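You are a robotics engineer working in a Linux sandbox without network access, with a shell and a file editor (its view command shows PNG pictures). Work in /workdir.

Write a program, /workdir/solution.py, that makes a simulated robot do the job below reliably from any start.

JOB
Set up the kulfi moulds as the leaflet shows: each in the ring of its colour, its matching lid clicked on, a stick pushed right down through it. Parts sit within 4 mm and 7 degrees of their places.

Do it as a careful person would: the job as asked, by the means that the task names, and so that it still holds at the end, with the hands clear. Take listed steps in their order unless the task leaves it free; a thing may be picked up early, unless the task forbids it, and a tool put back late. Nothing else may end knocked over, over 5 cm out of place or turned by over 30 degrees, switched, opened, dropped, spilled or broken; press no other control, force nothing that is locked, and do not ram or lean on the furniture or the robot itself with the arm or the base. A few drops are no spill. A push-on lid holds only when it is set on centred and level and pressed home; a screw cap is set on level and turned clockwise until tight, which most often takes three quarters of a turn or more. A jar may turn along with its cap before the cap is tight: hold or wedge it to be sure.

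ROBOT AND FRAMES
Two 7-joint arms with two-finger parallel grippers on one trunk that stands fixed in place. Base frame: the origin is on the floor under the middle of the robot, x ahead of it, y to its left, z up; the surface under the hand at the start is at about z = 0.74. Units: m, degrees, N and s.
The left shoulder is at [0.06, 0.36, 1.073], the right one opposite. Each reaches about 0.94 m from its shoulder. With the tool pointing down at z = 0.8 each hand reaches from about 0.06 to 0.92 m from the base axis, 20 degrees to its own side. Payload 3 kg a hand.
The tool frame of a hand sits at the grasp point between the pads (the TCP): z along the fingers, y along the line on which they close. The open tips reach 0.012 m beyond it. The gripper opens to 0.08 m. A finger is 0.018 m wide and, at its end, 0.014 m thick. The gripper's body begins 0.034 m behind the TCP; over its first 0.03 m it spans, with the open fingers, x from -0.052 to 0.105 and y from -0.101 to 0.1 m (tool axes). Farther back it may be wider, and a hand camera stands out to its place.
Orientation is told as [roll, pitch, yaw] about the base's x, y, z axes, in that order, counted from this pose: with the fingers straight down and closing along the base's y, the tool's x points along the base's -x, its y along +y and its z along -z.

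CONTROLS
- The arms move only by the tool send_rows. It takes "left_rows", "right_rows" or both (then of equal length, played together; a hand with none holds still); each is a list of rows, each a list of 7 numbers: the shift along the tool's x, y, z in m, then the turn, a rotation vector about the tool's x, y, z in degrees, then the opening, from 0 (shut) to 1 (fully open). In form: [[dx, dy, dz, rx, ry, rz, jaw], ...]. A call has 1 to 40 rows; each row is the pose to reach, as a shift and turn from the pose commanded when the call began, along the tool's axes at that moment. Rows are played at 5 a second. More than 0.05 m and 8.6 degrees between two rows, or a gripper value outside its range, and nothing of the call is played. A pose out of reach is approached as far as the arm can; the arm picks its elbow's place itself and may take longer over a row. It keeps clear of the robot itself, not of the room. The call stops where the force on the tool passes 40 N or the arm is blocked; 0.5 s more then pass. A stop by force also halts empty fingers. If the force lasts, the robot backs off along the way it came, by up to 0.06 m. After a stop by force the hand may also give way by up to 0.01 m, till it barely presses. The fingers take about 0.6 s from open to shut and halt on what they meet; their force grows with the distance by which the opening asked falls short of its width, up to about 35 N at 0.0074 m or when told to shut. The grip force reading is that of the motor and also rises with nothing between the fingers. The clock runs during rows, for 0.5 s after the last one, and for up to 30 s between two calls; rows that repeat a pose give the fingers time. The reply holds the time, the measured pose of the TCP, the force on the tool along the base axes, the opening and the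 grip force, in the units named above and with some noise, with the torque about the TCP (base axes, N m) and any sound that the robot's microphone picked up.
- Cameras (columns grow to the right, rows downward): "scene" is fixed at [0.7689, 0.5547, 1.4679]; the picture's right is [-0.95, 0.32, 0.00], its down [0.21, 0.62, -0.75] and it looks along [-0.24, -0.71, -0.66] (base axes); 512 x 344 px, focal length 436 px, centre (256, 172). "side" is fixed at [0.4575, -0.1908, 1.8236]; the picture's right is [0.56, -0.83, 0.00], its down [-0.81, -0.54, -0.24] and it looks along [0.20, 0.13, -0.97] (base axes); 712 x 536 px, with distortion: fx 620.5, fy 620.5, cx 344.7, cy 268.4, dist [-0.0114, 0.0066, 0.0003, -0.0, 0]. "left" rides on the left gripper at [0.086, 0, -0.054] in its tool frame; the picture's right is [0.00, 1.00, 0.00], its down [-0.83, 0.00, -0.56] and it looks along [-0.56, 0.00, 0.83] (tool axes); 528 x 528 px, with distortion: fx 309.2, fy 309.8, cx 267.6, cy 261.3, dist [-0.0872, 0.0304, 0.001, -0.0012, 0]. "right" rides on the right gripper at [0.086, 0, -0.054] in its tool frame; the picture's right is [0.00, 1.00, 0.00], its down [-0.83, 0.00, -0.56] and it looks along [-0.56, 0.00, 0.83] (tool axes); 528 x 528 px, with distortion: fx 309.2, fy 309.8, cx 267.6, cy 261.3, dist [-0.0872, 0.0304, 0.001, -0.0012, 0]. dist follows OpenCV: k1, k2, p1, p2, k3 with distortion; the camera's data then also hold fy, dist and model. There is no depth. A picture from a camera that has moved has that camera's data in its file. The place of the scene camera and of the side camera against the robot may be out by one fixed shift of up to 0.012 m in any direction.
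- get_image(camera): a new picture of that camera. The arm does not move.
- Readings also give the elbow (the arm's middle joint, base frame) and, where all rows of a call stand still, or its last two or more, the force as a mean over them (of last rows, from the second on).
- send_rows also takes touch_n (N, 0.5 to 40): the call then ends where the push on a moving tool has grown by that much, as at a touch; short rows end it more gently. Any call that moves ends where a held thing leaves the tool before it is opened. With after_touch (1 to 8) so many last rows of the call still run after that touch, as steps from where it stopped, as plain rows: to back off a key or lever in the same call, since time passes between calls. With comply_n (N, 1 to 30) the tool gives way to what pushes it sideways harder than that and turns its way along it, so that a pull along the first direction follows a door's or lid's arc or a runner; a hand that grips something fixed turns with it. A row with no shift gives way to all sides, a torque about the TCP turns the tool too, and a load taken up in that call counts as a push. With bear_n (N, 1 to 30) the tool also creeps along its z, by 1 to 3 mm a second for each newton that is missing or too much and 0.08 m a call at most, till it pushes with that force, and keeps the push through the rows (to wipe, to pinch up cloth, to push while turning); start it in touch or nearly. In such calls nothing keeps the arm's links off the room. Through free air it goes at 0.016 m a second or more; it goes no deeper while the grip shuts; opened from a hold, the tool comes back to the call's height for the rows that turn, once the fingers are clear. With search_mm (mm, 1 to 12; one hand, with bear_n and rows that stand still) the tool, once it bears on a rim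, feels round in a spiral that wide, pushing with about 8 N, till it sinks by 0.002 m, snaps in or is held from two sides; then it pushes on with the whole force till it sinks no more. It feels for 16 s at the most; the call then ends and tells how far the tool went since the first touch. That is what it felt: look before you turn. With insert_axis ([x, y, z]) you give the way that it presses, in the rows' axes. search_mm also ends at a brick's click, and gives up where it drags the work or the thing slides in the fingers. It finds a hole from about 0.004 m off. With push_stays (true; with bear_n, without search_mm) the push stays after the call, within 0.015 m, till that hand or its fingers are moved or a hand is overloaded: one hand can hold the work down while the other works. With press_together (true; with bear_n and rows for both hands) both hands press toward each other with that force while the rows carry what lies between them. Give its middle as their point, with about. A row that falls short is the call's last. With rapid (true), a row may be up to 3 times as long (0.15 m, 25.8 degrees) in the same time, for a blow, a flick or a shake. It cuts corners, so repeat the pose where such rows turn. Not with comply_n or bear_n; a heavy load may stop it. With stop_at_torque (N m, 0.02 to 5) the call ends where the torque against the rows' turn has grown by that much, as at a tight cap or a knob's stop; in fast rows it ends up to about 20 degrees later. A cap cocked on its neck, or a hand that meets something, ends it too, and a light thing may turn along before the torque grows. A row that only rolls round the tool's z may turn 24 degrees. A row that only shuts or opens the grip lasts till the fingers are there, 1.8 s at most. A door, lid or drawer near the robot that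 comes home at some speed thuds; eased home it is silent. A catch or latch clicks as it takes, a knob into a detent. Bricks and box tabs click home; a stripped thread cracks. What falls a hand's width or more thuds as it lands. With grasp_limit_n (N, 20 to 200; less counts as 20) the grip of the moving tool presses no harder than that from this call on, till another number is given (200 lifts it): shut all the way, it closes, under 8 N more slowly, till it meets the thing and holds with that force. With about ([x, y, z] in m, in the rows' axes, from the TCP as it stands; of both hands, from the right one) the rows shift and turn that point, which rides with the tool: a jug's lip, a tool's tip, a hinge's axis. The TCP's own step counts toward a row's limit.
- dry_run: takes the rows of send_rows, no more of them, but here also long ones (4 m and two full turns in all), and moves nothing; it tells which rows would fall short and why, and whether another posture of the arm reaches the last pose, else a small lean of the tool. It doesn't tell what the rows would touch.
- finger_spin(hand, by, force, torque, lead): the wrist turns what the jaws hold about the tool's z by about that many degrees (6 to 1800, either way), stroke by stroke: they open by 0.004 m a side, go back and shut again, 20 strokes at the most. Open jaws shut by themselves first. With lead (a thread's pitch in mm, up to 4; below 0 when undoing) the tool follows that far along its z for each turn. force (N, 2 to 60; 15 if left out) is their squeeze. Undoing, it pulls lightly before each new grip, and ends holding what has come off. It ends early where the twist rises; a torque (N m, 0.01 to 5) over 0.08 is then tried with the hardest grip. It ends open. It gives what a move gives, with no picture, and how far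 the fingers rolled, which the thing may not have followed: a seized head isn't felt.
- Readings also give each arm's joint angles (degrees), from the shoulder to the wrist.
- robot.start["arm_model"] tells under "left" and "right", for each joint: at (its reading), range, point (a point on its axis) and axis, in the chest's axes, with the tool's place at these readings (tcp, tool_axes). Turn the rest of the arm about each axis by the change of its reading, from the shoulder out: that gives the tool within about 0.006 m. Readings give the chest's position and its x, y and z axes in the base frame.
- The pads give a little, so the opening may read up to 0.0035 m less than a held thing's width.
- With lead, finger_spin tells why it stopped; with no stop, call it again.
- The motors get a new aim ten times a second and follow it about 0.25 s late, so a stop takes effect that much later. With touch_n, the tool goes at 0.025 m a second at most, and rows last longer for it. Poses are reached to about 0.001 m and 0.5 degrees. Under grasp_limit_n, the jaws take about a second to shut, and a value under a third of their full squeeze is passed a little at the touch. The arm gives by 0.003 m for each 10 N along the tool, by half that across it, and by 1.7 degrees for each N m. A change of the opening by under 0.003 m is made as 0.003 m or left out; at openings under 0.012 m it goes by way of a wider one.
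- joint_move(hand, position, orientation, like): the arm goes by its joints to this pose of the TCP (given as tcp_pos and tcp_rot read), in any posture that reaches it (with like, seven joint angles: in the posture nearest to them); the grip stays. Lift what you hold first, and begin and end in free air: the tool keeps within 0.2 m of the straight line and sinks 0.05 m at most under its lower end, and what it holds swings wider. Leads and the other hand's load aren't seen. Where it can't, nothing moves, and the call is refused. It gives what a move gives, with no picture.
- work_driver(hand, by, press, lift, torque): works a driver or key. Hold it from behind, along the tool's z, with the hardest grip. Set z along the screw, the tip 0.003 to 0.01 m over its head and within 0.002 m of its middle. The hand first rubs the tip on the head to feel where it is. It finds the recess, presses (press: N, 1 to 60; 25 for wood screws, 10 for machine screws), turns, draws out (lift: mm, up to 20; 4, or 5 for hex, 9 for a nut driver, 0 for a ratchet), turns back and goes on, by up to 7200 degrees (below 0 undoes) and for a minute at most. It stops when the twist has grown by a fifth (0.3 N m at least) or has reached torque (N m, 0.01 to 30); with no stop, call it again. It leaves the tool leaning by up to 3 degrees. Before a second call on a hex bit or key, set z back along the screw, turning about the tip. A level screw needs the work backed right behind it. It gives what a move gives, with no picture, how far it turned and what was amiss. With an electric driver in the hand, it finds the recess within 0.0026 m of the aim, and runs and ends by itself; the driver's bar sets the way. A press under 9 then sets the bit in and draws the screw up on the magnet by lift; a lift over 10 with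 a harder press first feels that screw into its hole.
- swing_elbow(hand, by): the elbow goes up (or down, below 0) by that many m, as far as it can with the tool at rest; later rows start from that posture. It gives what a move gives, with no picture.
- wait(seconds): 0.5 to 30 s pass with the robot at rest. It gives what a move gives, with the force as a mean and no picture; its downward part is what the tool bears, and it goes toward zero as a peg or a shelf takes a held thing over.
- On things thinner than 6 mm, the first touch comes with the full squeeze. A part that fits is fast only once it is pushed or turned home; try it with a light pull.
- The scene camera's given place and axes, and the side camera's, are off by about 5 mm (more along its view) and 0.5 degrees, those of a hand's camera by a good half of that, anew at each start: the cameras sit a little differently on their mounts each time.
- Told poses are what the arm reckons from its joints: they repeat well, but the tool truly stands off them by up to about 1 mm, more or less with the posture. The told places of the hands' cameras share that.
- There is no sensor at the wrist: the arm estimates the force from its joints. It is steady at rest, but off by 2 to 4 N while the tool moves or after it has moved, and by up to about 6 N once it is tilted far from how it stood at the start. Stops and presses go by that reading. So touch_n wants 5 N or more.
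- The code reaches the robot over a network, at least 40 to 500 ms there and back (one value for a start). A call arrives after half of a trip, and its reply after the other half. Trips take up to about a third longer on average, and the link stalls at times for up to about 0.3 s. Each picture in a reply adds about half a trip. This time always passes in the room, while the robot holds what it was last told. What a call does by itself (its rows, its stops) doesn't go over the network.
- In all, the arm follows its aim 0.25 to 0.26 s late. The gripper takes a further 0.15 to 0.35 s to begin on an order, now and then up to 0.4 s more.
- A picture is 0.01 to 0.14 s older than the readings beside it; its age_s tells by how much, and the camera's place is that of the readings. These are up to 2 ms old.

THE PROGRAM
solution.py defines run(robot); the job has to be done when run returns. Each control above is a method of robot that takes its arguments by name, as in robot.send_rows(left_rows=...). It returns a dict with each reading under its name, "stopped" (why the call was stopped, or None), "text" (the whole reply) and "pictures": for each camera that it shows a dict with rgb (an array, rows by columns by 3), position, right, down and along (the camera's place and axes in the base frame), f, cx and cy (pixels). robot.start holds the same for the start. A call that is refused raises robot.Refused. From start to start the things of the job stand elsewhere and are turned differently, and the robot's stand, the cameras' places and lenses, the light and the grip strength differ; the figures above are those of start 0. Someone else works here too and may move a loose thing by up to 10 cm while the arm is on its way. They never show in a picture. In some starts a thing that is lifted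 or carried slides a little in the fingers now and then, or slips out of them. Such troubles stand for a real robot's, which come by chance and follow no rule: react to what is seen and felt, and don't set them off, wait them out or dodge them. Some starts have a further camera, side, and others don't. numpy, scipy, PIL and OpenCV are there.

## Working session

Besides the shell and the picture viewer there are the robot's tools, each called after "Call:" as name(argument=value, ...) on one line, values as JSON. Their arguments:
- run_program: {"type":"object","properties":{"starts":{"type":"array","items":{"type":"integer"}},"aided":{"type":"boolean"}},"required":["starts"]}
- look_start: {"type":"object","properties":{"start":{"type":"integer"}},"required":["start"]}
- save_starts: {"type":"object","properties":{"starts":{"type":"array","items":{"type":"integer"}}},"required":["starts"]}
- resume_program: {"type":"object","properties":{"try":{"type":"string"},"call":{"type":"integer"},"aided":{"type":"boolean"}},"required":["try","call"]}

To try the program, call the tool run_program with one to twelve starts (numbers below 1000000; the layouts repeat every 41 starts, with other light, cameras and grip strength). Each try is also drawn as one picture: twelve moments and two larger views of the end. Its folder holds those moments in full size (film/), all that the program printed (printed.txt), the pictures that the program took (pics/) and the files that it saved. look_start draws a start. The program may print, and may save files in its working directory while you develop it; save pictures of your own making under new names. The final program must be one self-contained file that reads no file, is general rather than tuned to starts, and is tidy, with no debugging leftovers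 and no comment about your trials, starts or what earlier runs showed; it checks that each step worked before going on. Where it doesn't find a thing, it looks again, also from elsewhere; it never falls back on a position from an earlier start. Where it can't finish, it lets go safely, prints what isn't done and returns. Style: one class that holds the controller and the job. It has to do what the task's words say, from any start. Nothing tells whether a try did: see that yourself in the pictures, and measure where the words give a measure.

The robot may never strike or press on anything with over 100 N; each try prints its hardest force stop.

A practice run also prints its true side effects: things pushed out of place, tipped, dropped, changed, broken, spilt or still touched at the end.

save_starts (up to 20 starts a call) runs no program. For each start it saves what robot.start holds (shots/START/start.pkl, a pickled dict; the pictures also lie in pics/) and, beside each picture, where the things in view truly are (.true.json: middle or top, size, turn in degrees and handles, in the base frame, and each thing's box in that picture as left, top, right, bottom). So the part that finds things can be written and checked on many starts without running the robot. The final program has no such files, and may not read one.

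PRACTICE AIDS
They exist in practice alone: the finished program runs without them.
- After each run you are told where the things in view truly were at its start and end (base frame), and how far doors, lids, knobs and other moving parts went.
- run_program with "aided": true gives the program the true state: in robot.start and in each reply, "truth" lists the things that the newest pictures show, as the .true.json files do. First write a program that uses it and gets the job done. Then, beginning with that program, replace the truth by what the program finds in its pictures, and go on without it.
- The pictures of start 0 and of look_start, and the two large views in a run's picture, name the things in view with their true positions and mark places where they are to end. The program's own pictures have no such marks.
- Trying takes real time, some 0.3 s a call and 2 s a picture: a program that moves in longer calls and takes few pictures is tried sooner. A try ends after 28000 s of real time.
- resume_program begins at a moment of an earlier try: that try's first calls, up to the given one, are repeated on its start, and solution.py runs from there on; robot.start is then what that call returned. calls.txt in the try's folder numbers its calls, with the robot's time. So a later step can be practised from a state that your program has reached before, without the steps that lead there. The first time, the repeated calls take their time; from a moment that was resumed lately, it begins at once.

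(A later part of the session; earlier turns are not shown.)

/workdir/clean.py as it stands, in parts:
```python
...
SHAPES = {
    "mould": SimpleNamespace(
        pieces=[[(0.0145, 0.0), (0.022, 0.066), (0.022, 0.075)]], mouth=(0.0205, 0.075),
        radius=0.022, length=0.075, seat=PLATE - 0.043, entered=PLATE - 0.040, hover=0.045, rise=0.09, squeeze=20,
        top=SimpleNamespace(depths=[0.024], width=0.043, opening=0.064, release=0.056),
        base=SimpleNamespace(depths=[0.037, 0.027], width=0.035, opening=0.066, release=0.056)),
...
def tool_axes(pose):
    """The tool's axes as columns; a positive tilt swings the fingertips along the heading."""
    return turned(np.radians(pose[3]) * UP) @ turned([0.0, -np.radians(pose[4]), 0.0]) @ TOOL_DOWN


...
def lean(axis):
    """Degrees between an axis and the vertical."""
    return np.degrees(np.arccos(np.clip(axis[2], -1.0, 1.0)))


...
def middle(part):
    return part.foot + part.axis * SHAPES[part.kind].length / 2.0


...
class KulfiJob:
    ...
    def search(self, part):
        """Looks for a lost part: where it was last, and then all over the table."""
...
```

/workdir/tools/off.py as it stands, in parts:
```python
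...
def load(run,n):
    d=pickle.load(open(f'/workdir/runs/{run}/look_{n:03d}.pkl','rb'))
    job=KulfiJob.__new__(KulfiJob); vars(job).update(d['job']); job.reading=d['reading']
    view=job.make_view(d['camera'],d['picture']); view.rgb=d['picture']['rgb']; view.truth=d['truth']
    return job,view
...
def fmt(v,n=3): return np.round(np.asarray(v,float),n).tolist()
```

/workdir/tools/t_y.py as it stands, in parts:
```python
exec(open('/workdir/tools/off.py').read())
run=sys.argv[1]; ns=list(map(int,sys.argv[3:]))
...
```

```bash
cd /workdir; sed -n 290,340p src/a_head.py; cat src/z_debug.py src/y_inject.py; cat tools/summ.sh tools/tr.py tools/off.py; ls runs
```

```text
    k1, k2, p1, p2, k3 = view.distortion
    r2 = x * x + y * y
    gain = 1.0 + r2 * (k1 + r2 * (k2 + r2 * k3))
    return view.centre + view.focal * np.stack([x * gain + 2 * p1 * x * y + p2 * (r2 + 2 * x * x),
                                                y * gain + p1 * (r2 + 2 * y * y) + 2 * p2 * x * y], -1)


def ray(view, pixel):
    flat = ((np.asarray(pixel, float) - view.centre) / view.focal).reshape(1, 1, 2)
    return unit(view.axes @ np.append(cv2.undistortPoints(flat, np.eye(3), view.distortion), 1.0))


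def on_plane(view, pixel, height):
    """Where a pixel's ray meets the level plane at a height."""
    along = ray(view, pixel)
    return view.position + along * (height - view.position[2]) / min(along[2], -1e-3)


def triangulate(sightings):
    """The point nearest to the rays of some (view, pixel) pairs, and by how much they miss it."""
    across = np.array([np.eye(3) - np.outer(ray(*sighting), ray(*sighting)) for sighting in sightings])
    eyes = np.array([view.position for view, _ in sightings])
    point = np.linalg.lstsq(np.vstack(across), np.einsum("kij,kj->ki", across, eyes).ravel(), rcond=None)[0]
    return point, np.linalg.norm(np.einsum("kij,kj->ki", across, point - eyes), axis=1).max()


def in_work_space(point):
    return np.all((WORK_SPACE[0] < point) & (point < WORK_SPACE[1]))


def sample(image, pixels, outside=0.0):
    """Interpolates an image at an array of pixel places."""
    grid = np.atleast_2d(pixels).astype(np.float32)
    grid = grid.reshape(grid.shape[0], -1, 2)
    values = cv2.remap(image, grid, None, cv2.INTER_LINEAR, borderValue=outside)
    return values.reshape(pixels.shape[:-1] + image.shape[2:])


def painted(view, point_sets, grow=0):
    """A mask of the picture's pixels that some convex point sets cover."""
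    mask = np.zeros(view.hidden.shape, np.uint8)
    for points in point_sets:
        if ((points - view.position) @ view.axes[:, 2]).min() > 0.01:
            hull = cv2.convexHull(np.round(project(view, points) * 8).astype(np.int32))
            cv2.fillConvexPoly(mask, hull, 1, shift=3)
    if grow:
        mask = cv2.dilate(mask, cv2.getStructuringElement(cv2.MORPH_ELLIPSE, (2 * grow + 1,) * 2))
    return mask.astype(np.float32)


def without(view, parts):


# ======================================================================= development wrapper
import pickle as _pickle, time as _time, traceback as _tb, builtins as _bi
_Base = KulfiJob
_LOG = open("log.txt", "w")
def _log(*a): _bi.print(*a, file=_LOG, flush=True)
def _r(v, n=4): return np.round(np.asarray(v, float), n).tolist()
_fit_part = fit_part
_last = {}
def fit_part(views, part, *a, **k):
    f = _fit_part(views, part, *a, **k); _last["support"] = f.support; _last["best"] = max(_last.get("best", 0), f.support); return f
_swing = stick_swing
def stick_swing(view, tip):
    a = _swing(view, tip); _log("SWING %.1f" % a); return a
class KulfiJob(_Base):
    _n = 0; _truth = None; _drops = {}; _inject = None
    def t(self): return "%6.1f" % self.reading["time_s"]
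    def send(self, hand, rows, **options):
        try:
            return super().send(hand, rows, **options)
        finally:
            r = self.reading
            held = self.arms[hand].held
            _log(self.t(), " send", hand[0], len(rows), _r(self.pose(hand)[:3]), _r(self.pose(hand)[3:], 1), "F", r[hand + "_contact_force"], "w", r[hand + "_grip_width"], r[hand + "_grasp_force"],
                  "q", _r(r[hand + "_joint angles"], 0), ("foot %s" % _r(held.foot)) if held else "", options.get("touch_n", ""), ("STOP " + r["stopped"][:110]) if r["stopped"] else "", ("HEARD " + r["heard"]) if "heard" in r else "")
    def look(self, camera):
        reply = self.robot.get_image(camera=camera)
        self._truth = reply.get("truth")
        self._n += 1
        state = dict(camera=camera, picture=reply["pictures"][camera], truth=self._truth, reading={k: v for k, v in self.reading.items() if k not in ("pictures", "truth")},
                     job={k: v for k, v in vars(self).items() if k not in ("robot", "reading", "_truth")})
        _pickle.dump(state, open("look_%03d.pkl" % self._n, "wb"))
        _log(self.t(), " look", self._n, camera)
        return self.make_view(camera, reply["pictures"][camera])
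    def err(self, part):
        if not self._truth or part.foot is None: return ""
        name = {"mould": part.colour + " mould", "lid": part.colour + " mould lid", "stick": "bamboo stick"}[part.kind]
        c = [t for t in self._truth if t["name"] == name]
        if not c: return "(no truth)"
        t = min(c, key=lambda t: np.linalg.norm(middle(part) - t["centre"]))
        return "err %s true tilt %s" % (_r((middle(part) - t["centre"]) * 1000, 1), t["tilt"])
    def desc(self, p): return "%s %s %s lean %.0f az %.0f %s" % (p.name, p.state, None if p.foot is None else _r(middle(p)), lean(p.axis), bearing(p.axis), self.err(p))
    def measure_rack(self, hand, e=None):
        v = super().measure_rack(hand, e); e = self.arms[hand].camera_error
        _log("RACK", hand, _r(e[:3] * 1000, 2), _r(np.degrees(e[3:]), 2), "rack", _r(self.rack)); return v
    def survey(self):
        try: super().survey()
        finally:
            for p in self.parts: _log("SURVEY", self.desc(p))
    def plan(self, part, movable):
        t = _time.time(); g = super().plan(part, movable)
        if g is None: _log("PLAN", part.name, "NONE %.1fs" % (_time.time() - t)); return None
        _log("PLAN", part.name, g.hand, "top" if g.hold is SHAPES[part.kind].top else "BASE", "depth", g.depth, "aside", g.aside, "yaw %.0f tilt %.0f pitch %.0f" % (g.yaw, g.tilt, g.pitch), "rev" if g.reverse else "", [b.name for b in g.blockers] or "", "%.1fs" % (_time.time() - t)); return g
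    def plan_drag(self, part):
        t = _time.time(); p = super().plan_drag(part)
        _log("DRAG", self.desc(part), p and (p[0], _r(p[1]), _r(p[2])), "%.1fs" % (_time.time() - t)); return p
    def park(self, hand):
        q = self.reading[hand + "_joint angles"]; was = self.arms[hand].parked
        try: super().park(hand)
        finally:
            if not was: _log(self.t(), "PARKED", hand, _r(q, 0), "->", _r(self.reading[hand + "_joint angles"], 0), _r(self.pose(hand)), self.reading["stopped"] or "", "JM" if "joint" in self.reading["text"][:80] else "")
    def sight(self, hand, part):
        before = {p.name: (p.state, p.foot) for p in self.parts}
        try: ok = None; ok = super().sight(hand, part)
        finally: _log("SIGHT", ok, "support %.2f" % _last.get("support", -1), self.desc(part))
        for p in self.parts:
            s, f = before[p.name]
            if s != p.state or (f is not None and np.linalg.norm(f - p.foot) > 0.006):
                _log("  CHANGED", s, None if f is None else _r(f), "->", self.desc(p))
        return ok
    def sight_offered(self, part, views):
        _last["best"] = 0
        try: super().sight_offered(part, views)
        finally: _log("OFFERED", len(views), "support %.2f" % _last["best"], self.desc(part))
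    def search(self, part):
        t = _time.time()
        try: super().search(part)
        finally: _log("SEARCHED", self.desc(part), "%.0fs" % (_time.time() - t))
    def feel_grip(self, hand, view, near):
        arm = self.arms[hand]; g = arm.grip; _last["best"] = 0
        try: super().feel_grip(hand, view, near)
        finally:
            _log("GRIP", arm.held.name, "support %.2f" % _last["best"], "dfoot", _r((arm.grip[0] - g[0]) * 1000, 1), "dpitch %.1f" % (pitch(arm.grip[1]) - pitch(g[1])), "lean %.1f" % lean(arm.held.axis), self.err(arm.held))
    def sight_entry(self, view, part):
        e = self.entry(part); ok = super().sight_entry(view, part); b = self.beneath(part)
        _log("ENTRY", part.name, ok, _r(self.entry(part)), "moved", _r((self.entry(part) - e) * 1000, 1), ("support %.2f " % _last["support"] + self.err(b)) if b else ""); return ok
    def sits(self, views, part):
        ok = super().sits(views, part)
        _log("SITS", part.name, ok, "support %.2f" % _last["support"], _r((part.foot - self.seat(part)) * 1000, 1), "lean %.1f" % lean(part.axis), self.err(part)); return ok
    def bear_down(self, hand, part, home, slack):
        ok = super().bear_down(hand, part, home, slack); _log("BORE", part.name, ok, "home %.4f" % home); return ok
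    def put_aside(self):
        if self.holder(): _log("ASIDE", self.arms[self.holder()].held.name)
        super().put_aside()
    def hand_over(self):
        _log("HANDOVER"); super().hand_over()
    def press_home(self, part):
        _log("PRESS_HOME", self.desc(part)); super().press_home(part)
    def attempt(self, action, *arguments):
        def logged(*a):
            try: action(*a)
            except (RuntimeError, self.robot.Refused) as e:
                _log(self.t(), "SETBACK", e); raise
            except Exception:
                _log("CRASH", _tb.format_exc()); raise
        return super().attempt(logged, *arguments)
    def run(self):
        t = _time.time(); super().run(); _log(self.t(), "END", [p.name for p in self.parts if p.state != "set"], "%.0fs real" % (_time.time() - t))


# ======================================================================= practice: own drops
_Logged = KulfiJob
class KulfiJob(_Logged):
    P = {"mould": 0.15, "lid": 0.12, "stick": 0.4}
    _rng = None; _left = None
    def grip(self, part, grasp):
        super().grip(part, grasp)
        cls = KulfiJob
        if cls._rng is None: cls._rng = np.random.default_rng(int(abs(self.robot.start["left_tcp_pos"][0]) * 1e4) + SEED)
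        first = part.name not in self._drops; self._drops[part.name] = 1
        first = first and not any(p.stuck_at is not None and p.state != "set" for p in self.parts)
        cls._left = cls._rng.uniform(0.02, 0.19) + (0.05 if part.kind == "stick" else 0) if first and cls._rng.random() < self.P[part.kind] else None
    def send(self, hand, rows, **options):
        cls, arm = KulfiJob, self.arms[hand]
        if self.reading["time_s"] > 1500:
            _log(self.t(), "END CUTOFF", [p.name for p in self.parts if p.state != "set"]); raise SystemExit
        if arm.held and cls._left is not None and "touch_n" not in options:
            rows = np.array(rows, float)
            path = np.cumsum(np.linalg.norm(np.diff(np.vstack([np.zeros(3), rows[:, :3]]), axis=0), axis=1))
            if path[-1] > cls._left:
                k = int(np.argmax(path > cls._left)); cls._left = None
                wide = min(1.0, (self.reading[hand + "_grip_width"] + 0.012) / 0.08)
                out = [[*map(float, row), 0.0 if i < k - 1 else wide] for i, row in enumerate(rows[:k + 2])]
                out += out[-1:] * 3
                self.reading = self.robot.send_rows(**{hand + "_rows": out})
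                _log(self.t(), "DROPPED", arm.held.name, _r(self.pose(hand)))
                return super().send(hand, np.zeros((5, 6)))
            cls._left -= path[-1]
        return super().send(hand, rows, **options)
    def run(self):
        try: super().run()
        except SystemExit: pass
SEED = 1
#!/bin/bash
for d in /workdir/runs/$1; do echo "== $(basename $d)"; grep "SETBACK\|SEARCHED\|DRAG\|HANDOVER\|ASIDE\|END\|CRASH\|PRESS_HOME\|BASE\|NONE" $d/log.txt | sed "s/ring's //; s/slipped out of the fingers/slipped/" | cut -c1-${2:-150}; done
import sys,pickle
run,pat=sys.argv[1:3]
for n in sys.argv[3:]:
    d=pickle.load(open(f'/workdir/runs/{run}/look_{int(n):03d}.pkl','rb'))
    print(n,[(t['name'],t['centre'],t['tilt']) for t in d['truth'] if any(p in t['name'] for p in pat.split(',')) and (t['tilt']>2 or 'stick' not in t['name'])])
import sys,pickle,json,time,glob,os,copy
sys.path.insert(0,'/workdir/tools'); from sheet import sheet
exec(open('/workdir/clean.py').read())
def load(run,n):
    d=pickle.load(open(f'/workdir/runs/{run}/look_{n:03d}.pkl','rb'))
    job=KulfiJob.__new__(KulfiJob); vars(job).update(d['job']); job.reading=d['reading']
    view=job.make_view(d['camera'],d['picture']); view.rgb=d['picture']['rgb']; view.truth=d['truth']
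    return job,view
def bgr(view): return cv2.cvtColor(view.rgb,cv2.COLOR_RGB2BGR)
def grey(m): return cv2.cvtColor(np.clip(m*255,0,255).astype(np.uint8),cv2.COLOR_GRAY2BGR)
def draw(im,view,part,col=(255,255,255)):
    for q in project(view,outline(view,part.kind,part.foot,part.axis)[0]): cv2.circle(im,tuple(np.round(q*4).astype(int)),2,col,-1,cv2.LINE_AA,2)
    return im
def tname(part): return {"mould": part.colour + " mould", "lid": part.colour + " mould lid", "stick": "bamboo stick"}[part.kind]
def terr(part,truth):
    mid=part.foot+part.axis*SHAPES[part.kind].length/2; c=[t for t in truth if t['name']==tname(part)]
    if not c: return None
    return min((mid-t['centre'] for t in c),key=np.linalg.norm)*1000
def loadmany(run,ns,state=None):
    job,_=load(run,state or ns[-1]); views=[]
    for n in ns:
        d=pickle.load(open(f'/workdir/runs/{run}/look_{n:03d}.pkl','rb')); job.reading=d['reading']
        v=job.make_view(d['camera'],d['picture']); v.rgb=d['picture']['rgb']; v.truth=d['truth']; views.append(v)
    return job,views
LAB={'purple':(200,0,140),'pink':(200,150,255),'red':(0,0,255),'yellow':(0,230,255),'green':(0,200,0),'blue':(255,100,0)}
def labels(view):
    im=np.zeros(view.hidden.shape+(3,),np.uint8)
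    for c,col in LAB.items(): im[view.masks[c]>0]=col
    return im
def fmt(v,n=3): return np.round(np.asarray(v,float),n).tolist()
003_start0
004_start0
005_start0
006_start0
007_start1
007_start2
007_start3
007_start4
008_start0
009_start0
009_start3
010_start1
010_start2
010_start4
010_start5
010_start6
010_start7
010_start8
010_start9
011_start10
011_start11
011_start12
011_start13
011_start14
011_start15
011_start16
011_start17
011_start18
011_start19
011_start20
011_start21
012_start22
012_start23
012_start24
012_start25
013_start22
014_start15
014_start16
014_start17
014_start26
014_start27
014_start28
014_start29
014_start30
014_start31
014_start32
014_start33
014_start34
```

```bash
cd /workdir; grep -n "PLAN\|SETBACK\|SEARCHED\|DROPPED\|SIGHT\|STOP\|DRAG" runs/014_start33/log.txt | sed "s/ring's //" | cut -c1-230 | awk '/DROPPED.*stick/{f=1} f' | head -60
```

```text
448: 575.1 DROPPED yellow stick [0.6731, -0.07, 0.9988, 34.0, 0.2]
450: 577.3 SETBACK the yellow stick slipped out of the fingers
457:SEARCHED yellow stick loose [0.7026, -0.088, 0.7883] lean 53 az -178 err [-0.4, 1.0, 0.3] true tilt 53 11s
458:PLAN yellow stick right BASE depth 0.08 aside 0.0 yaw 2 tilt -14 pitch 113 rev  5.1s
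462:SIGHT True support 0.93 yellow stick loose [0.7028, -0.0882, 0.7883] lean 127 az 2 err [-0.2, 0.8, 0.3] true tilt 53
464: 600.0 SETBACK the arm fell short
465:PLAN yellow stick right BASE depth 0.08 aside 0.0 yaw 2 tilt -14 pitch 113   7.0s
467: 607.3 SETBACK the arm fell short
468:PLAN yellow stick right BASE depth 0.08 aside 0.0 yaw 2 tilt -14 pitch 113   6.4s
472:SIGHT True support 0.87 yellow stick loose [0.7028, -0.0881, 0.7884] lean 127 az 2 err [-0.2, 0.9, 0.4] true tilt 53
474: 618.5 SETBACK the arm fell short
475:PLAN yellow stick right BASE depth 0.08 aside 0.0 yaw 2 tilt -14 pitch 113   8.6s
477: 626.2 SETBACK the arm fell short
478:PLAN yellow stick right BASE depth 0.08 aside 0.0 yaw 2 tilt -14 pitch 113   6.2s
482:SIGHT True support 0.90 yellow stick loose [0.7029, -0.0879, 0.7883] lean 127 az 2 err [-0.1, 1.1, 0.3] true tilt 53
485:SIGHT True support 0.94 yellow stick loose [0.7031, -0.088, 0.7885] lean 127 az 2 err [0.1, 1.0, 0.5] true tilt 53
486: 639.5  send r 27 [0.7075, -0.0852, 0.826] [2.5, -11.1] F [-3.5, -0.8, 1.7] w 0.0219 0.1 q [17.0, 51.0, 7.0, 76.0, -2.0, 64.0, 21.0]  7.0 STOP stopped in row 6 (right hand): the force on the tool changed by as much as was aske
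488: 641.6 SETBACK the hand met something on its way to the yellow stick
489:PLAN yellow stick right BASE depth 0.08 aside 0.0 yaw 2 tilt -14 pitch 113   6.2s
492:SIGHT True support 0.95 yellow stick loose [0.703, -0.0879, 0.7883] lean 127 az 3 err [0.0, 1.1, 0.3] true tilt 53
494: 651.0 SETBACK the arm fell short
495:PLAN yellow stick right BASE depth 0.08 aside 0.0 yaw 3 tilt -14 pitch 113   6.5s
497: 658.7 SETBACK the arm fell short
498:PLAN yellow stick right BASE depth 0.08 aside 0.0 yaw 3 tilt -14 pitch 113   6.5s
502:SIGHT True support 0.92 yellow stick loose [0.7043, -0.0882, 0.7886] lean 126 az 2 err [1.3, 0.8, 0.6] true tilt 53
504: 670.0 SETBACK the arm fell short
505:PLAN yellow stick right BASE depth 0.07 aside 0.0 yaw 2 tilt -21 pitch 105   5.8s
507: 676.8 SETBACK the arm fell short
508:PLAN yellow stick right BASE depth 0.07 aside 0.0 yaw 2 tilt -21 pitch 105   6.1s
512:SIGHT True support 0.95 yellow stick loose [0.7035, -0.0882, 0.7879] lean 127 az 2 err [0.5, 0.8, -0.1] true tilt 53
513:PLAN yellow stick right BASE depth 0.08 aside 0.0 yaw 2 tilt -14 pitch 113   6.9s
516:SIGHT True support 0.93 yellow stick loose [0.7036, -0.088, 0.7878] lean 127 az 2 err [0.6, 1.0, -0.2] true tilt 53
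519:SIGHT True support 0.92 yellow stick loose [0.7039, -0.0882, 0.7881] lean 127 az 2 err [-0.1, 0.8, 0.1] true tilt 53
520: 697.8  send r 26 [0.7087, -0.0856, 0.8263] [2.8, -11.0] F [-5.6, -0.7, 2.5] w 0.0219 0.0 q [17.0, 51.0, 7.0, 76.0, -2.0, 64.0, 20.0]  7.0 STOP stopped in row 6 (right hand): the force on the tool changed by as much as was ask
522: 699.8 SETBACK the hand met something on its way to the yellow stick
523:PLAN yellow stick right BASE depth 0.08 aside 0.0 yaw 2 tilt -14 pitch 113   7.0s
526:SIGHT True support 0.89 yellow stick loose [0.7038, -0.0882, 0.788] lean 127 az 2 err [-0.2, 0.8, -0.0] true tilt 53
529:SIGHT True support 0.95 yellow stick loose [0.7038, -0.0881, 0.7882] lean 127 az 2 err [-0.2, 0.9, 0.2] true tilt 53
530: 712.6  send r 27 [0.7089, -0.0865, 0.8272] [2.6, -11.3] F [-6.1, -0.6, 4.5] w 0.0219 0.0 q [17.0, 51.0, 7.0, 75.0, -2.0, 64.0, 20.0]  7.0 STOP stopped in row 5 (right hand): the force on the tool changed by as much as was ask
532: 714.6 SETBACK the hand met something on its way to the yellow stick
533:PLAN yellow stick right BASE depth 0.08 aside 0.0 yaw 2 tilt -14 pitch 113   6.5s
536:SIGHT True support 0.93 yellow stick loose [0.7039, -0.088, 0.7882] lean 127 az 2 err [-0.1, 1.0, 0.2] true tilt 53
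539:SIGHT True support 0.97 yellow stick loose [0.7043, -0.0879, 0.7883] lean 127 az 2 err [0.3, 1.1, 0.3] true tilt 53
540: 727.1  send r 26 [0.7088, -0.0863, 0.8268] [2.8, -11.3] F [-5.9, -0.5, 3.6] w 0.0219 0.0 q [17.0, 51.0, 7.0, 75.0, -1.0, 64.0, 20.0]  7.0 STOP stopped in row 5 (right hand): the force on the tool changed by as much as was ask
542: 729.2 SETBACK the hand met something on its way to the yellow stick
543:PLAN yellow stick right BASE depth 0.07 aside 0.0 yaw 2 tilt -21 pitch 106   7.4s
547:SIGHT True support 0.95 yellow stick loose [0.704, -0.0882, 0.7879] lean 127 az 2 err [-0.0, 0.8, -0.1] true tilt 53
550:SIGHT True support 0.93 yellow stick loose [0.7043, -0.0882, 0.7881] lean 126 az 2 err [0.3, 0.8, 0.1] true tilt 53
551: 742.0  send r 26 [0.7035, -0.0857, 0.8347] [2.5, -18.3] F [-5.6, -0.4, 3.9] w 0.0219 0.0 q [17.0, 55.0, 7.0, 67.0, 0.0, 76.0, 19.0]  7.0 STOP stopped in row 4 (right hand): the force on the tool changed by as much as was aske
553: 744.0 SETBACK the hand met something on its way to the yellow stick
554:PLAN yellow stick right BASE depth 0.07 aside 0.0 yaw 2 tilt -21 pitch 105   6.2s
557:SIGHT True support 0.90 yellow stick loose [0.704, -0.088, 0.7877] lean 127 az 3 err [-0.0, 1.0, -0.3] true tilt 53
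560:SIGHT True support 0.97 yellow stick loose [0.7044, -0.088, 0.788] lean 127 az 2 err [0.4, 1.0, -0.0] true tilt 53
561: 755.8  send r 26 [0.703, -0.0859, 0.8334] [2.3, -18.3] F [-5.4, -1.6, 3.8] w 0.0219 0.0 q [17.0, 55.0, 7.0, 67.0, 1.0, 75.0, 19.0]  7.0 STOP stopped in row 5 (right hand): the force on the tool changed by as much as was asked
563: 757.8 SETBACK the hand met something on its way to the yellow stick
564:PLAN yellow stick right BASE depth 0.07 aside 0.0 yaw 2 tilt -21 pitch 106   5.1s
567:SIGHT True support 0.95 yellow stick loose [0.7038, -0.0882, 0.7876] lean 127 az 2 err [-0.2, 0.8, -0.4] true tilt 53
570:SIGHT True support 0.99 yellow stick loose [0.7044, -0.0881, 0.7877] lean 127 az 2 err [0.4, 0.9, -0.3] true tilt 53
571: 768.6  send r 26 [0.7035, -0.0864, 0.8332] [2.8, -18.3] F [-8.2, -0.9, 5.0] w 0.0219 0.1 q [17.0, 55.0, 7.0, 67.0, 0.0, 76.0, 19.0]  7.0 STOP stopped in row 5 (right hand): the force on the tool changed by as much as was aske
573: 770.6 SETBACK the hand met something on its way to the yellow stick
```

```bash
cd /workdir; cat tools/looks.py; ls runs/014_start33 | head; ls runs/014_start33/film; python3 - <<'E'
import json
d=json.load(open('/workdir/shots/'+sorted(__import__('os').listdir('/workdir/shots'))[0]+'/pics/000_scene.true.json'))
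for t in (d if isinstance(d,list) else d.get('things',d)): print(t)
E
```

```text
import sys,pickle,cv2,numpy as np
sys.path.insert(0,'tools'); from sheet import sheet
run=sys.argv[1]; ns=[int(a) for a in sys.argv[4:]]
ims=[cv2.cvtColor(pickle.load(open(f'runs/{run}/look_{n:03d}.pkl','rb'))['picture']['rgb'],cv2.COLOR_RGB2BGR) for n in ns]
sheet(ims,'view/looks.png',int(sys.argv[2]),float(sys.argv[3]),[f'{run} {n}' for n in ns])
calls.txt
film
film.png
log.txt
look_001.pkl
look_002.pkl
look_003.pkl
look_004.pkl
look_005.pkl
look_006.pkl
00_0s.png
01_37s.png
02_89s.png
03_149s.png
04_212s.png
05_298s.png
06_414s.png
07_569s.png
08_751s.png
09_927s.png
10_1083s.png
11_1263s.png
{'name': 'red mould', 'centre': [0.843, 0.001, 0.786], 'size': [0.044, 0.044, 0.075], 'yaw': 79.0, 'tilt': 0, 'foot_top_z': [0.749, 0.824], 'box': [103, 243, 132, 283]}
{'name': 'bamboo stick', 'centre': [0.816, -0.06, 0.811], 'size': [0.005, 0.005, 0.125], 'yaw': -90.0, 'tilt': 0, 'foot_top_z': [0.749, 0.874], 'box': [120, 206, 133, 242]}
{'name': 'yellow mould', 'centre': [0.616, 0.03, 0.786], 'size': [0.044, 0.044, 0.075], 'yaw': -90.0, 'tilt': 0, 'foot_top_z': [0.749, 0.824], 'box': [229, 223, 252, 262]}
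{'name': 'bamboo stick', 'centre': [0.816, -0.1, 0.811], 'size': [0.005, 0.005, 0.125], 'yaw': -90.0, 'tilt': 0, 'foot_top_z': [0.749, 0.874], 'box': [118, 192, 130, 228]}
{'name': 'green mould', 'centre': [0.741, 0.068, 0.786], 'size': [0.044, 0.044, 0.075], 'yaw': -20.0, 'tilt': 0, 'foot_top_z': [0.749, 0.824], 'box': [166, 256, 192, 297]}
{'name': 'bamboo stick', 'centre': [0.816, -0.14, 0.811], 'size': [0.005, 0.005, 0.125], 'yaw': -90.0, 'tilt': 0, 'foot_top_z': [0.749, 0.874], 'box': [116, 179, 128, 214]}
{'name': 'blue mould', 'centre': [0.833, 0.107, 0.786], 'size': [0.044, 0.044, 0.075], 'yaw': 21.0, 'tilt': 0, 'foot_top_z': [0.749, 0.824], 'box': [115, 288, 146, 331]}
{'name': 'bamboo stick', 'centre': [0.816, -0.18, 0.811], 'size': [0.005, 0.005, 0.125], 'yaw': -90.0, 'tilt': 0, 'foot_top_z': [0.749, 0.874], 'box': [114, 166, 126, 202]}
{'name': 'pink mould', 'centre': [0.572, 0.163, 0.786], 'size': [0.044, 0.044, 0.075], 'yaw': -26.0, 'tilt': 0, 'foot_top_z': [0.749, 0.824], 'box': [276, 271, 302, 313]}
{'name': 'bamboo stick', 'centre': [0.816, -0.22, 0.811], 'size': [0.005, 0.005, 0.125], 'yaw': -90.0, 'tilt': 0, 'foot_top_z': [0.749, 0.874], 'box': [112, 155, 124, 190]}
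{'name': 'purple mould', 'centre': [0.696, -0.012, 0.786], 'size': [0.044, 0.044, 0.075], 'yaw': -76.0, 'tilt': 0, 'foot_top_z': [0.749, 0.824], 'box': [182, 219, 206, 257]}
{'name': 'bamboo stick', 'centre': [0.816, -0.26, 0.811], 'size': [0.005, 0.005, 0.125], 'yaw': -90.0, 'tilt': 0, 'foot_top_z': [0.749, 0.874], 'box': [110, 144, 122, 178]}
{'name': 'red mould lid', 'centre': [0.607, -0.423, 0.761], 'size': [0.05, 0.05, 0.025], 'yaw': -147.0, 'tilt': 0, 'foot_top_z': [0.749, 0.774], 'box': [184, 121, 203, 136]}
{'name': 'yellow mould lid', 'centre': [0.796, -0.35, 0.761], 'size': [0.05, 0.05, 0.025], 'yaw': -90.0, 'tilt': 0, 'foot_top_z': [0.749, 0.774], 'box': [116, 151, 137, 168]}
{'name': 'green mould lid', 'centre': [0.696, -0.397, 0.761], 'size': [0.05, 0.05, 0.025], 'yaw': -75.0, 'tilt': 0, 'foot_top_z': [0.749, 0.774], 'box': [153, 133, 173, 148]}
{'name': 'blue mould lid', 'centre': [0.616, -0.35, 0.761], 'size': [0.05, 0.05, 0.025], 'yaw': -90.0, 'tilt': 0, 'foot_top_z': [0.749, 0.774], 'box': [187, 137, 206, 152]}
```

```bash
cd /workdir; sed -n 457,490p runs/014_start33/log.txt | cut -c1-260; sed -n 1,5p runs/014_start33/calls.txt; ls runs/014_start33/pics | tail -3
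```

```text
SEARCHED yellow ring's stick loose [0.7026, -0.088, 0.7883] lean 53 az -178 err [-0.4, 1.0, 0.3] true tilt 53 11s
PLAN yellow ring's stick right BASE depth 0.08 aside 0.0 yaw 2 tilt -14 pitch 113 rev  5.1s
 596.4  send r 9 [0.7075, -0.0889, 0.9139] [2.2, -14.1] F [-1.1, 1.2, 1.9] w 0.0219 0.1 q [16.0, 46.0, 8.0, 71.0, -1.0, 76.0, 20.0]    
 597.8  send r 3 [0.7086, -0.0873, 0.8875] [2.0, -13.7] F [-1.5, -1.4, 0.9] w 0.0219 0.0 q [16.0, 48.0, 8.0, 72.0, -2.0, 74.0, 21.0]    
 597.8  look 87 right
SIGHT True support 0.93 yellow ring's stick loose [0.7028, -0.0882, 0.7883] lean 127 az 2 err [-0.2, 0.8, 0.3] true tilt 53
 600.0  send r 5 [0.7125, -0.0861, 0.8398] [2.0, -11.7] F [-0.8, -1.6, 17.4] w 0.0219 0.1 q [16.0, 51.0, 8.0, 74.0, -2.0, 66.0, 20.0]    
 600.0 SETBACK the arm fell short
PLAN yellow ring's stick right BASE depth 0.08 aside 0.0 yaw 2 tilt -14 pitch 113   7.0s
 607.3  send r 2 [0.7086, -0.0874, 0.8528] [2.6, -13.9] F [-1.5, -0.4, 0.9] w 0.0219 0.1 q [16.0, 51.0, 8.0, 72.0, -2.0, 71.0, 20.0]    
 607.3 SETBACK the arm fell short
PLAN yellow ring's stick right BASE depth 0.08 aside 0.0 yaw 2 tilt -14 pitch 113   6.4s
 614.8  send r 2 [0.7087, -0.0879, 0.8644] [2.6, -13.8] F [-0.9, -0.6, 0.3] w 0.0219 0.0 q [16.0, 50.0, 8.0, 72.0, -2.0, 72.0, 20.0]    
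 616.0  send r 2 [0.7087, -0.087, 0.8891] [2.1, -14.3] F [-1.6, -0.2, 0.7] w 0.0219 0.0 q [16.0, 48.0, 8.0, 71.0, -1.0, 75.0, 21.0]    
 616.0  look 88 right
SIGHT True support 0.87 yellow ring's stick loose [0.7028, -0.0881, 0.7884] lean 127 az 2 err [-0.2, 0.9, 0.4] true tilt 53
 618.5  send r 6 [0.7126, -0.0864, 0.8398] [2.6, -11.5] F [-1.0, -0.4, 18.3] w 0.0219 0.0 q [16.0, 51.0, 8.0, 74.0, -2.0, 66.0, 20.0]    
 618.5 SETBACK the arm fell short
PLAN yellow ring's stick right BASE depth 0.08 aside 0.0 yaw 2 tilt -14 pitch 113   8.6s
 626.2  send r 2 [0.7097, -0.0878, 0.8519] [2.6, -13.7] F [-1.5, 0.0, 1.4] w 0.0219 0.0 q [16.0, 51.0, 8.0, 72.0, -2.0, 71.0, 20.0]    
 626.2 SETBACK the arm fell short
PLAN yellow ring's stick right BASE depth 0.08 aside 0.0 yaw 2 tilt -14 pitch 113   6.2s
 633.6  send r 2 [0.7094, -0.0878, 0.8646] [2.6, -13.8] F [-1.4, -0.8, 0.1] w 0.0219 0.1 q [16.0, 50.0, 8.0, 72.0, -2.0, 72.0, 20.0]    
 634.8  send r 2 [0.7085, -0.0881, 0.888] [2.1, -14.2] F [-0.7, -0.8, -0.2] w 0.0219 0.1 q [16.0, 48.0, 8.0, 71.0, -1.0, 74.0, 20.0]    
 634.8  look 89 right
SIGHT True support 0.90 yellow ring's stick loose [0.7029, -0.0879, 0.7883] lean 127 az 2 err [-0.1, 1.1, 0.3] true tilt 53
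 637.1  send r 5 [0.7082, -0.0862, 0.8323] [2.3, -12.4] F [-9.8, 0.0, 8.5] w 0.0219 0.1 q [17.0, 52.0, 7.0, 74.0, -2.0, 66.0, 20.0]    
 637.1  look 90 right
SIGHT True support 0.94 yellow ring's stick loose [0.7031, -0.088, 0.7885] lean 127 az 2 err [0.1, 1.0, 0.5] true tilt 53
 639.5  send r 27 [0.7075, -0.0852, 0.826] [2.5, -11.1] F [-3.5, -0.8, 1.7] w 0.0219 0.1 q [17.0, 51.0, 7.0, 76.0, -2.0, 64.0, 21.0]  7.0 STOP stopped in row 6 (right hand): the force on the tool changed by as much as was asked; the commanded pose now l 
 641.6  send r 6 [0.7082, -0.0854, 0.8658] [2.4, -11.7] F [-1.3, -0.6, 0.1] w 0.0219 0.0 q [17.0, 48.0, 7.0, 75.0, -2.0, 68.0, 21.0]    
 641.6 SETBACK the hand met something on its way to the yellow ring's stick
PLAN yellow ring's stick right BASE depth 0.08 aside 0.0 yaw 2 tilt -14 pitch 113   6.2s
 648.7  send r 2 [0.7085, -0.0885, 0.8881] [2.5, -14.1] F [-1.4, -0.9, -0.2] w 0.0219 0.1 q [16.0, 48.0, 8.0, 71.0, -1.0, 74.0, 20.0]    
1 3.3 s send_rows
2 5.7 s send_rows
3 6.0 s get_image
4 9.4 s send_rows
5 9.7 s get_image
696_left.png
698_left.json
698_left.png
```

View /workdir/runs/014_start33/film/08_751s.png

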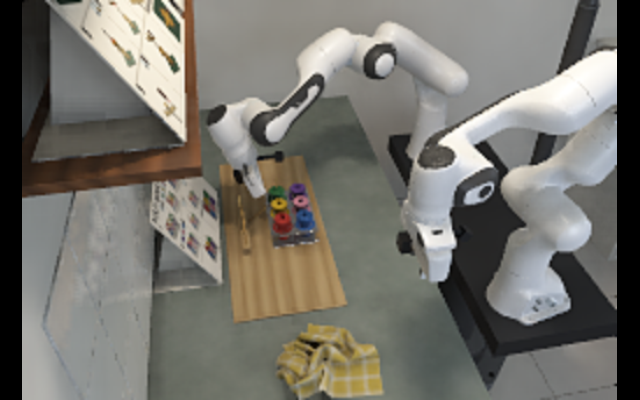

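```bash
cd /workdir; cat > tools/t_hit.py <<'E'
exec(open('/workdir/tools/off.py').read())
def report(run,n,poses):
    job,view=load(run,n)
    print('rack',fmt(job.rack),'holder',fmt(job.fixtures[0]))
    tops=[]
    for p in job.parts:
        if p.kind=='stick': print('  ',p.name,p.state,None if p.foot is None else fmt(middle(p)),round(lean(p.axis)))
    print([ (t['centre'],t['tilt']) for t in view.truth if 'stick' in t['name']])
    for pose in poses:
        pose=np.array(pose)
        print('pose',pose)
        for p in job.parts:
            if p.foot is not None and p.state in('loose','set') and p.kind!='mould':
                top=max(p.foot,p.foot+SHAPES[p.kind].length*p.axis,key=lambda e:e[2])
                loc=(top-pose[:3])@tool_axes(pose)
                if np.linalg.norm(loc)<0.16: print('    ',p.name,p.state,'top in tool',fmt(loc))
report('014_start33',90,[[0.7125,-0.0861,0.8398,2.0,-11.7],[0.7075,-0.0852,0.826,2.5,-11.1],[0.7035,-0.0857,0.8347,2.5,-18.3]])
E
python3 tools/t_hit.py; grep -n "DRAG" runs/014_start29/log.txt | cut -c1-220 | head -8
```

```text
rack [0.615, -0.061, -0.256] holder [0.764, -0.061, -0.014, 0.014, 0.12, 0.0, 0.774]
   green ring's stick set [0.649, -0.128, 0.821] 1
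   yellow ring's stick loose [0.703, -0.088, 0.788] 127
   red ring's stick loose [0.764, -0.08, 0.812] 0
   purple ring's stick loose [0.763, -0.041, 0.812] 0
   pink ring's stick loose [0.764, -0.001, 0.812] 0
   blue ring's stick loose [0.764, 0.039, 0.812] 0
[([0.766, 0.04, 0.811], 0), ([0.766, 0.0, 0.811], 0), ([0.766, -0.04, 0.811], 0), ([0.769, -0.081, 0.811], 3), ([0.703, -0.089, 0.788], 53), ([0.65, -0.127, 0.82], 0)]
pose [  0.7125  -0.0861   0.8398   2.     -11.7   ]
     green ring's lid set top in tool [0.064, -0.039, 0.007]
     yellow ring's lid set top in tool [0.062, 0.03, 0.006]
     red ring's lid set top in tool [0.059, 0.099, 0.005]
     purple ring's lid set top in tool [0.131, -0.036, 0.02]
     pink ring's lid set top in tool [0.127, 0.033, 0.019]
     green ring's stick set top in tool [0.073, -0.039, -0.029]
     yellow ring's stick loose top in tool [0.055, -0.002, 0.026]
     red ring's stick loose top in tool [-0.043, 0.004, -0.044]
     purple ring's stick loose top in tool [-0.044, 0.043, -0.044]
     pink ring's stick loose top in tool [-0.046, 0.083, -0.044]
     blue ring's stick loose top in tool [-0.048, 0.123, -0.045]
pose [  0.7075  -0.0852   0.826    2.5    -11.1   ]
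     green ring's lid set top in tool [0.062, -0.039, -0.009]
     yellow ring's lid set top in tool [0.059, 0.03, -0.009]
     red ring's lid set top in tool [0.056, 0.098, -0.01]
     purple ring's lid set top in tool [0.129, -0.036, 0.004]
     pink ring's lid set top in tool [0.125, 0.033, 0.003]
     blue ring's lid set top in tool [0.123, 0.1, 0.003]
     green ring's stick set top in tool [0.07, -0.039, -0.044]
     yellow ring's stick loose top in tool [0.054, -0.002, 0.01]
     red ring's stick loose top in tool [-0.046, 0.002, -0.058]
     purple ring's stick loose top in tool [-0.047, 0.042, -0.058]
     pink ring's stick loose top in tool [-0.049, 0.082, -0.059]
     blue ring's stick loose top in tool [-0.051, 0.122, -0.059]
pose [  0.7035  -0.0857   0.8347   2.5    -18.3   ]
     green ring's lid set top in tool [0.056, -0.039, 0.006]
     yellow ring's lid set top in tool [0.053, 0.03, 0.005]
     red ring's lid set top in tool [0.05, 0.098, 0.004]
     purple ring's lid set top in tool [0.121, -0.035, 0.028]
     pink ring's lid set top in tool [0.117, 0.033, 0.026]
     blue ring's lid set top in tool [0.115, 0.1, 0.026]
     green ring's stick set top in tool [0.069, -0.039, -0.028]
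     yellow ring's stick loose top in tool [0.045, -0.002, 0.024]
     red ring's stick loose top in tool [-0.045, 0.002, -0.056]
     purple ring's stick loose top in tool [-0.046, 0.042, -0.057]
     pink ring's stick loose top in tool [-0.048, 0.082, -0.057]
     blue ring's stick loose top in tool [-0.05, 0.122, -0.058]
509:DRAG yellow ring's stick loose [0.7274, -0.0853, 0.7512] lean 89 az 92 err [-0.6, -0.3, 0.2] true tilt 90 None 2.0s
547:DRAG yellow ring's stick loose [0.7274, -0.0853, 0.7512] lean 89 az 92 err [-0.6, -0.3, 0.2] true tilt 90 ('right', [0.7275, -0.1381, 0.7649, 190.0, 7.0], [0.0011, -0.03, -0.0]) 1.9s
563:DRAG yellow ring's stick loose [0.7285, -0.1034, 0.7507] lean 90 az -88 err [0.5, -0.4, -0.3] true tilt 90 ('right', [0.7267, -0.1566, 0.7661, 190.0, 14.0], [-0.0152, -0.1492, 0.0]) 1.9s
579:DRAG yellow ring's stick loose [0.7279, -0.1031, 0.7514] lean 89 az -87 err [-0.1, -0.1, 0.4] true tilt 90 ('right', [0.7265, -0.1561, 0.7682, 190.0, 14.0], [-0.0139, -0.1494, 0.0]) 1.9s
594:DRAG yellow ring's stick loose [0.7285, -0.1032, 0.7516] lean 91 az -88 err [0.5, -0.2, 0.6] true tilt 90 ('right', [0.7266, -0.1564, 0.7669, 190.0, 14.0], [-0.0153, -0.1492, 0.0]) 1.7s
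609:DRAG yellow ring's stick loose [0.7283, -0.1032, 0.7501] lean 90 az -88 err [0.3, -0.2, -0.9] true tilt 90 ('right', [0.7265, -0.1563, 0.7662, 190.0, 14.0], [-0.0152, -0.1492, 0.0]) 1.7s
625:DRAG yellow ring's stick loose [0.7279, -0.1032, 0.7503] lean 91 az 93 err [-0.1, -0.2, -0.7] true tilt 90 ('right', [0.7264, -0.1562, 0.767, 190.0, 14.0], [-0.0142, -0.1493, -0.0]) 1.8s
640:DRAG yellow ring's stick loose [0.7281, -0.1031, 0.7506] lean 89 az -87 err [0.1, -0.1, -0.4] true tilt 90 ('right', [0.7266, -0.1562, 0.7673, 190.0, 14.0], [-0.0142, -0.1493, 0.0]) 1.8s
```

```bash
cd /workdir; rm -rf src_v3; cp -r src src_v3; grep -h "^SITS" runs/014_*/log.txt runs/011_*/log.txt | grep True | python3 -c "
import sys,re,numpy as np
R={}
for l in sys.stdin:
    m=re.search(r\"ring's (\w+) True support ([\d.]+) \[(.*?)\] lean ([\d.]+)\",l)
    o=[float(v) for v in m[3].split(',')]; R.setdefault(m[1],[]).append([float(m[2]),np.hypot(o[0],o[1]),o[2],float(m[4])])
for k,v in R.items(): print(k,len(v)); print(np.round(np.percentile(v,[0,1,50,95,99,100],axis=0),2))
"; cat tools/t_lean.py; cat tools/tilted.py; python3 tools/tilted.py 014_start17 014_start34 012_start22
```

```text
mould 144
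[[ 0.8   0.1  -0.3   0.3 ]
 [ 0.81  0.22 -0.3   0.54]
 [ 0.94  0.81 -0.1   0.9 ]
 [ 0.99  1.49 -0.    1.2 ]
 [ 1.    1.68  0.2   1.3 ]
 [ 1.    1.75  0.3   1.3 ]]
lid 153
[[0.6  0.2  0.   0.  ]
 [0.64 0.21 0.05 0.05]
 [0.8  1.53 0.3  0.3 ]
 [0.89 2.65 0.84 0.6 ]
 [0.91 3.21 1.15 0.85]
 [0.92 3.24 1.2  0.9 ]]
stick 281
[[ 0.56  0.   -0.2   0.1 ]
 [ 0.66  0.   -0.2   0.1 ]
 [ 0.93  0.2   0.    0.4 ]
 [ 1.    0.54  0.1   1.  ]
 [ 1.    0.72  0.1   1.22]
 [ 1.    0.8   0.1   1.4 ]]
exec(open('/workdir/tools/off.py').read())
rng=np.random.default_rng(int(sys.argv[1])); ok=0; N=int(sys.argv[2])
runs=['011_start%d'%k for k in (10,11,12,13,14,18,19,20,21)]
for trial in range(N):
    run=runs[trial%len(runs)]
    job,v=load(run,11)
    for p in job.parts:
        if p.kind!='stick': p.foot,p.axis,p.state=job.seat(p),UP,'set'
    sticks=[p for p in job.parts if p.kind=='stick']; k=rng.integers(6); part=sticks[k]
    for p in sticks[:k]: p.foot,p.axis,p.state=job.seat(p),UP,'set'
    fx,fy=heading(job.rack[2]),heading(job.rack[2]+90); c=np.array([*job.rack[:2],0.0])
    hold=(np.array([*job.fixtures[0][:2],0])-c)@fx-0.014
    while True:
        d=hold-0.002 if rng.random()<0.9 else rng.uniform(0.1,hold)
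        foot=c+fx*d+fy*rng.uniform(-0.1,0.1)+(BOARD+0.002)*UP
        az=np.radians(rng.normal(0,22)); run_=(d-0.071)/np.cos(az)
        ax=unit((-fx*np.cos(az)+fy*np.sin(az))*run_+(PLATE+0.003-foot[2])*UP)
        part.foot,part.axis=foot,ax
        pts=np.linspace(foot,foot+0.125*ax,30)
        moulds=[col for p in job.parts if p.kind=='mould' for col in columns(p)]
        if np.maximum(*column_offsets(pts,moulds)).min()>0.001 and abs((foot+ax*run_/np.linalg.norm(ax[:2])-c)@fy)<0.105: break
    out=[]; t=time.time()
    for stage in (0,1):
        for i in range(3):
            g=job.plan(part,[])
            if g: out.append('%s %s yaw %.0f tilt %.0f pitch %.0f depth %.3f aside %.3f%s'%('top' if g.hold is SHAPES['stick'].top else 'base',g.hand[0],g.yaw,g.tilt,g.pitch,g.depth,g.aside,' rev'*g.reverse)); break
            dd=job.plan_drag(part)
            if dd is None: out.append('stuck'); break
            part.foot=part.foot+dd[2]; out.append('drag %s'%(fmt(dd[2][:2],2)))
        if g: ok+=1; break
        for p in sticks[k+1:]: p.foot,p.axis,p.state=job.seat(p),UP,'set'
    print(run[4:],k,'rack',fmt(job.rack[:2],2),'d %.3f y %.2f lean %.0f az %.0f'%(d,(foot-c)@fy,lean(ax),np.degrees(az)),out,'%.0fs'%(time.time()-t),flush=True)
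print('ok',ok,'of',N)
import pickle,glob,sys
for run in sys.argv[1:]:
    prev={}
    for f in sorted(glob.glob(f'/workdir/runs/{run}/look_*.pkl')):
        d=pickle.load(open(f,'rb'))
        for t in d['truth'] or []:
            if t['name'].endswith(' mould') and t['centre'][2]>0.79 and t['centre'][2]<0.80:
                if abs(t['tilt']-prev.get(t['name'],0))>1.5: print(run,f[-7:-4],t['name'],t['centre'],t['tilt']); prev[t['name']]=t['tilt']
014_start17 170 green mould [0.65, -0.126, 0.795] 14
014_start34 123 green mould [0.701, -0.178, 0.794] 9
014_start34 128 green mould [0.702, -0.177, 0.795] 16
012_start22 120 yellow mould [0.65, 0.041, 0.795] 13
```

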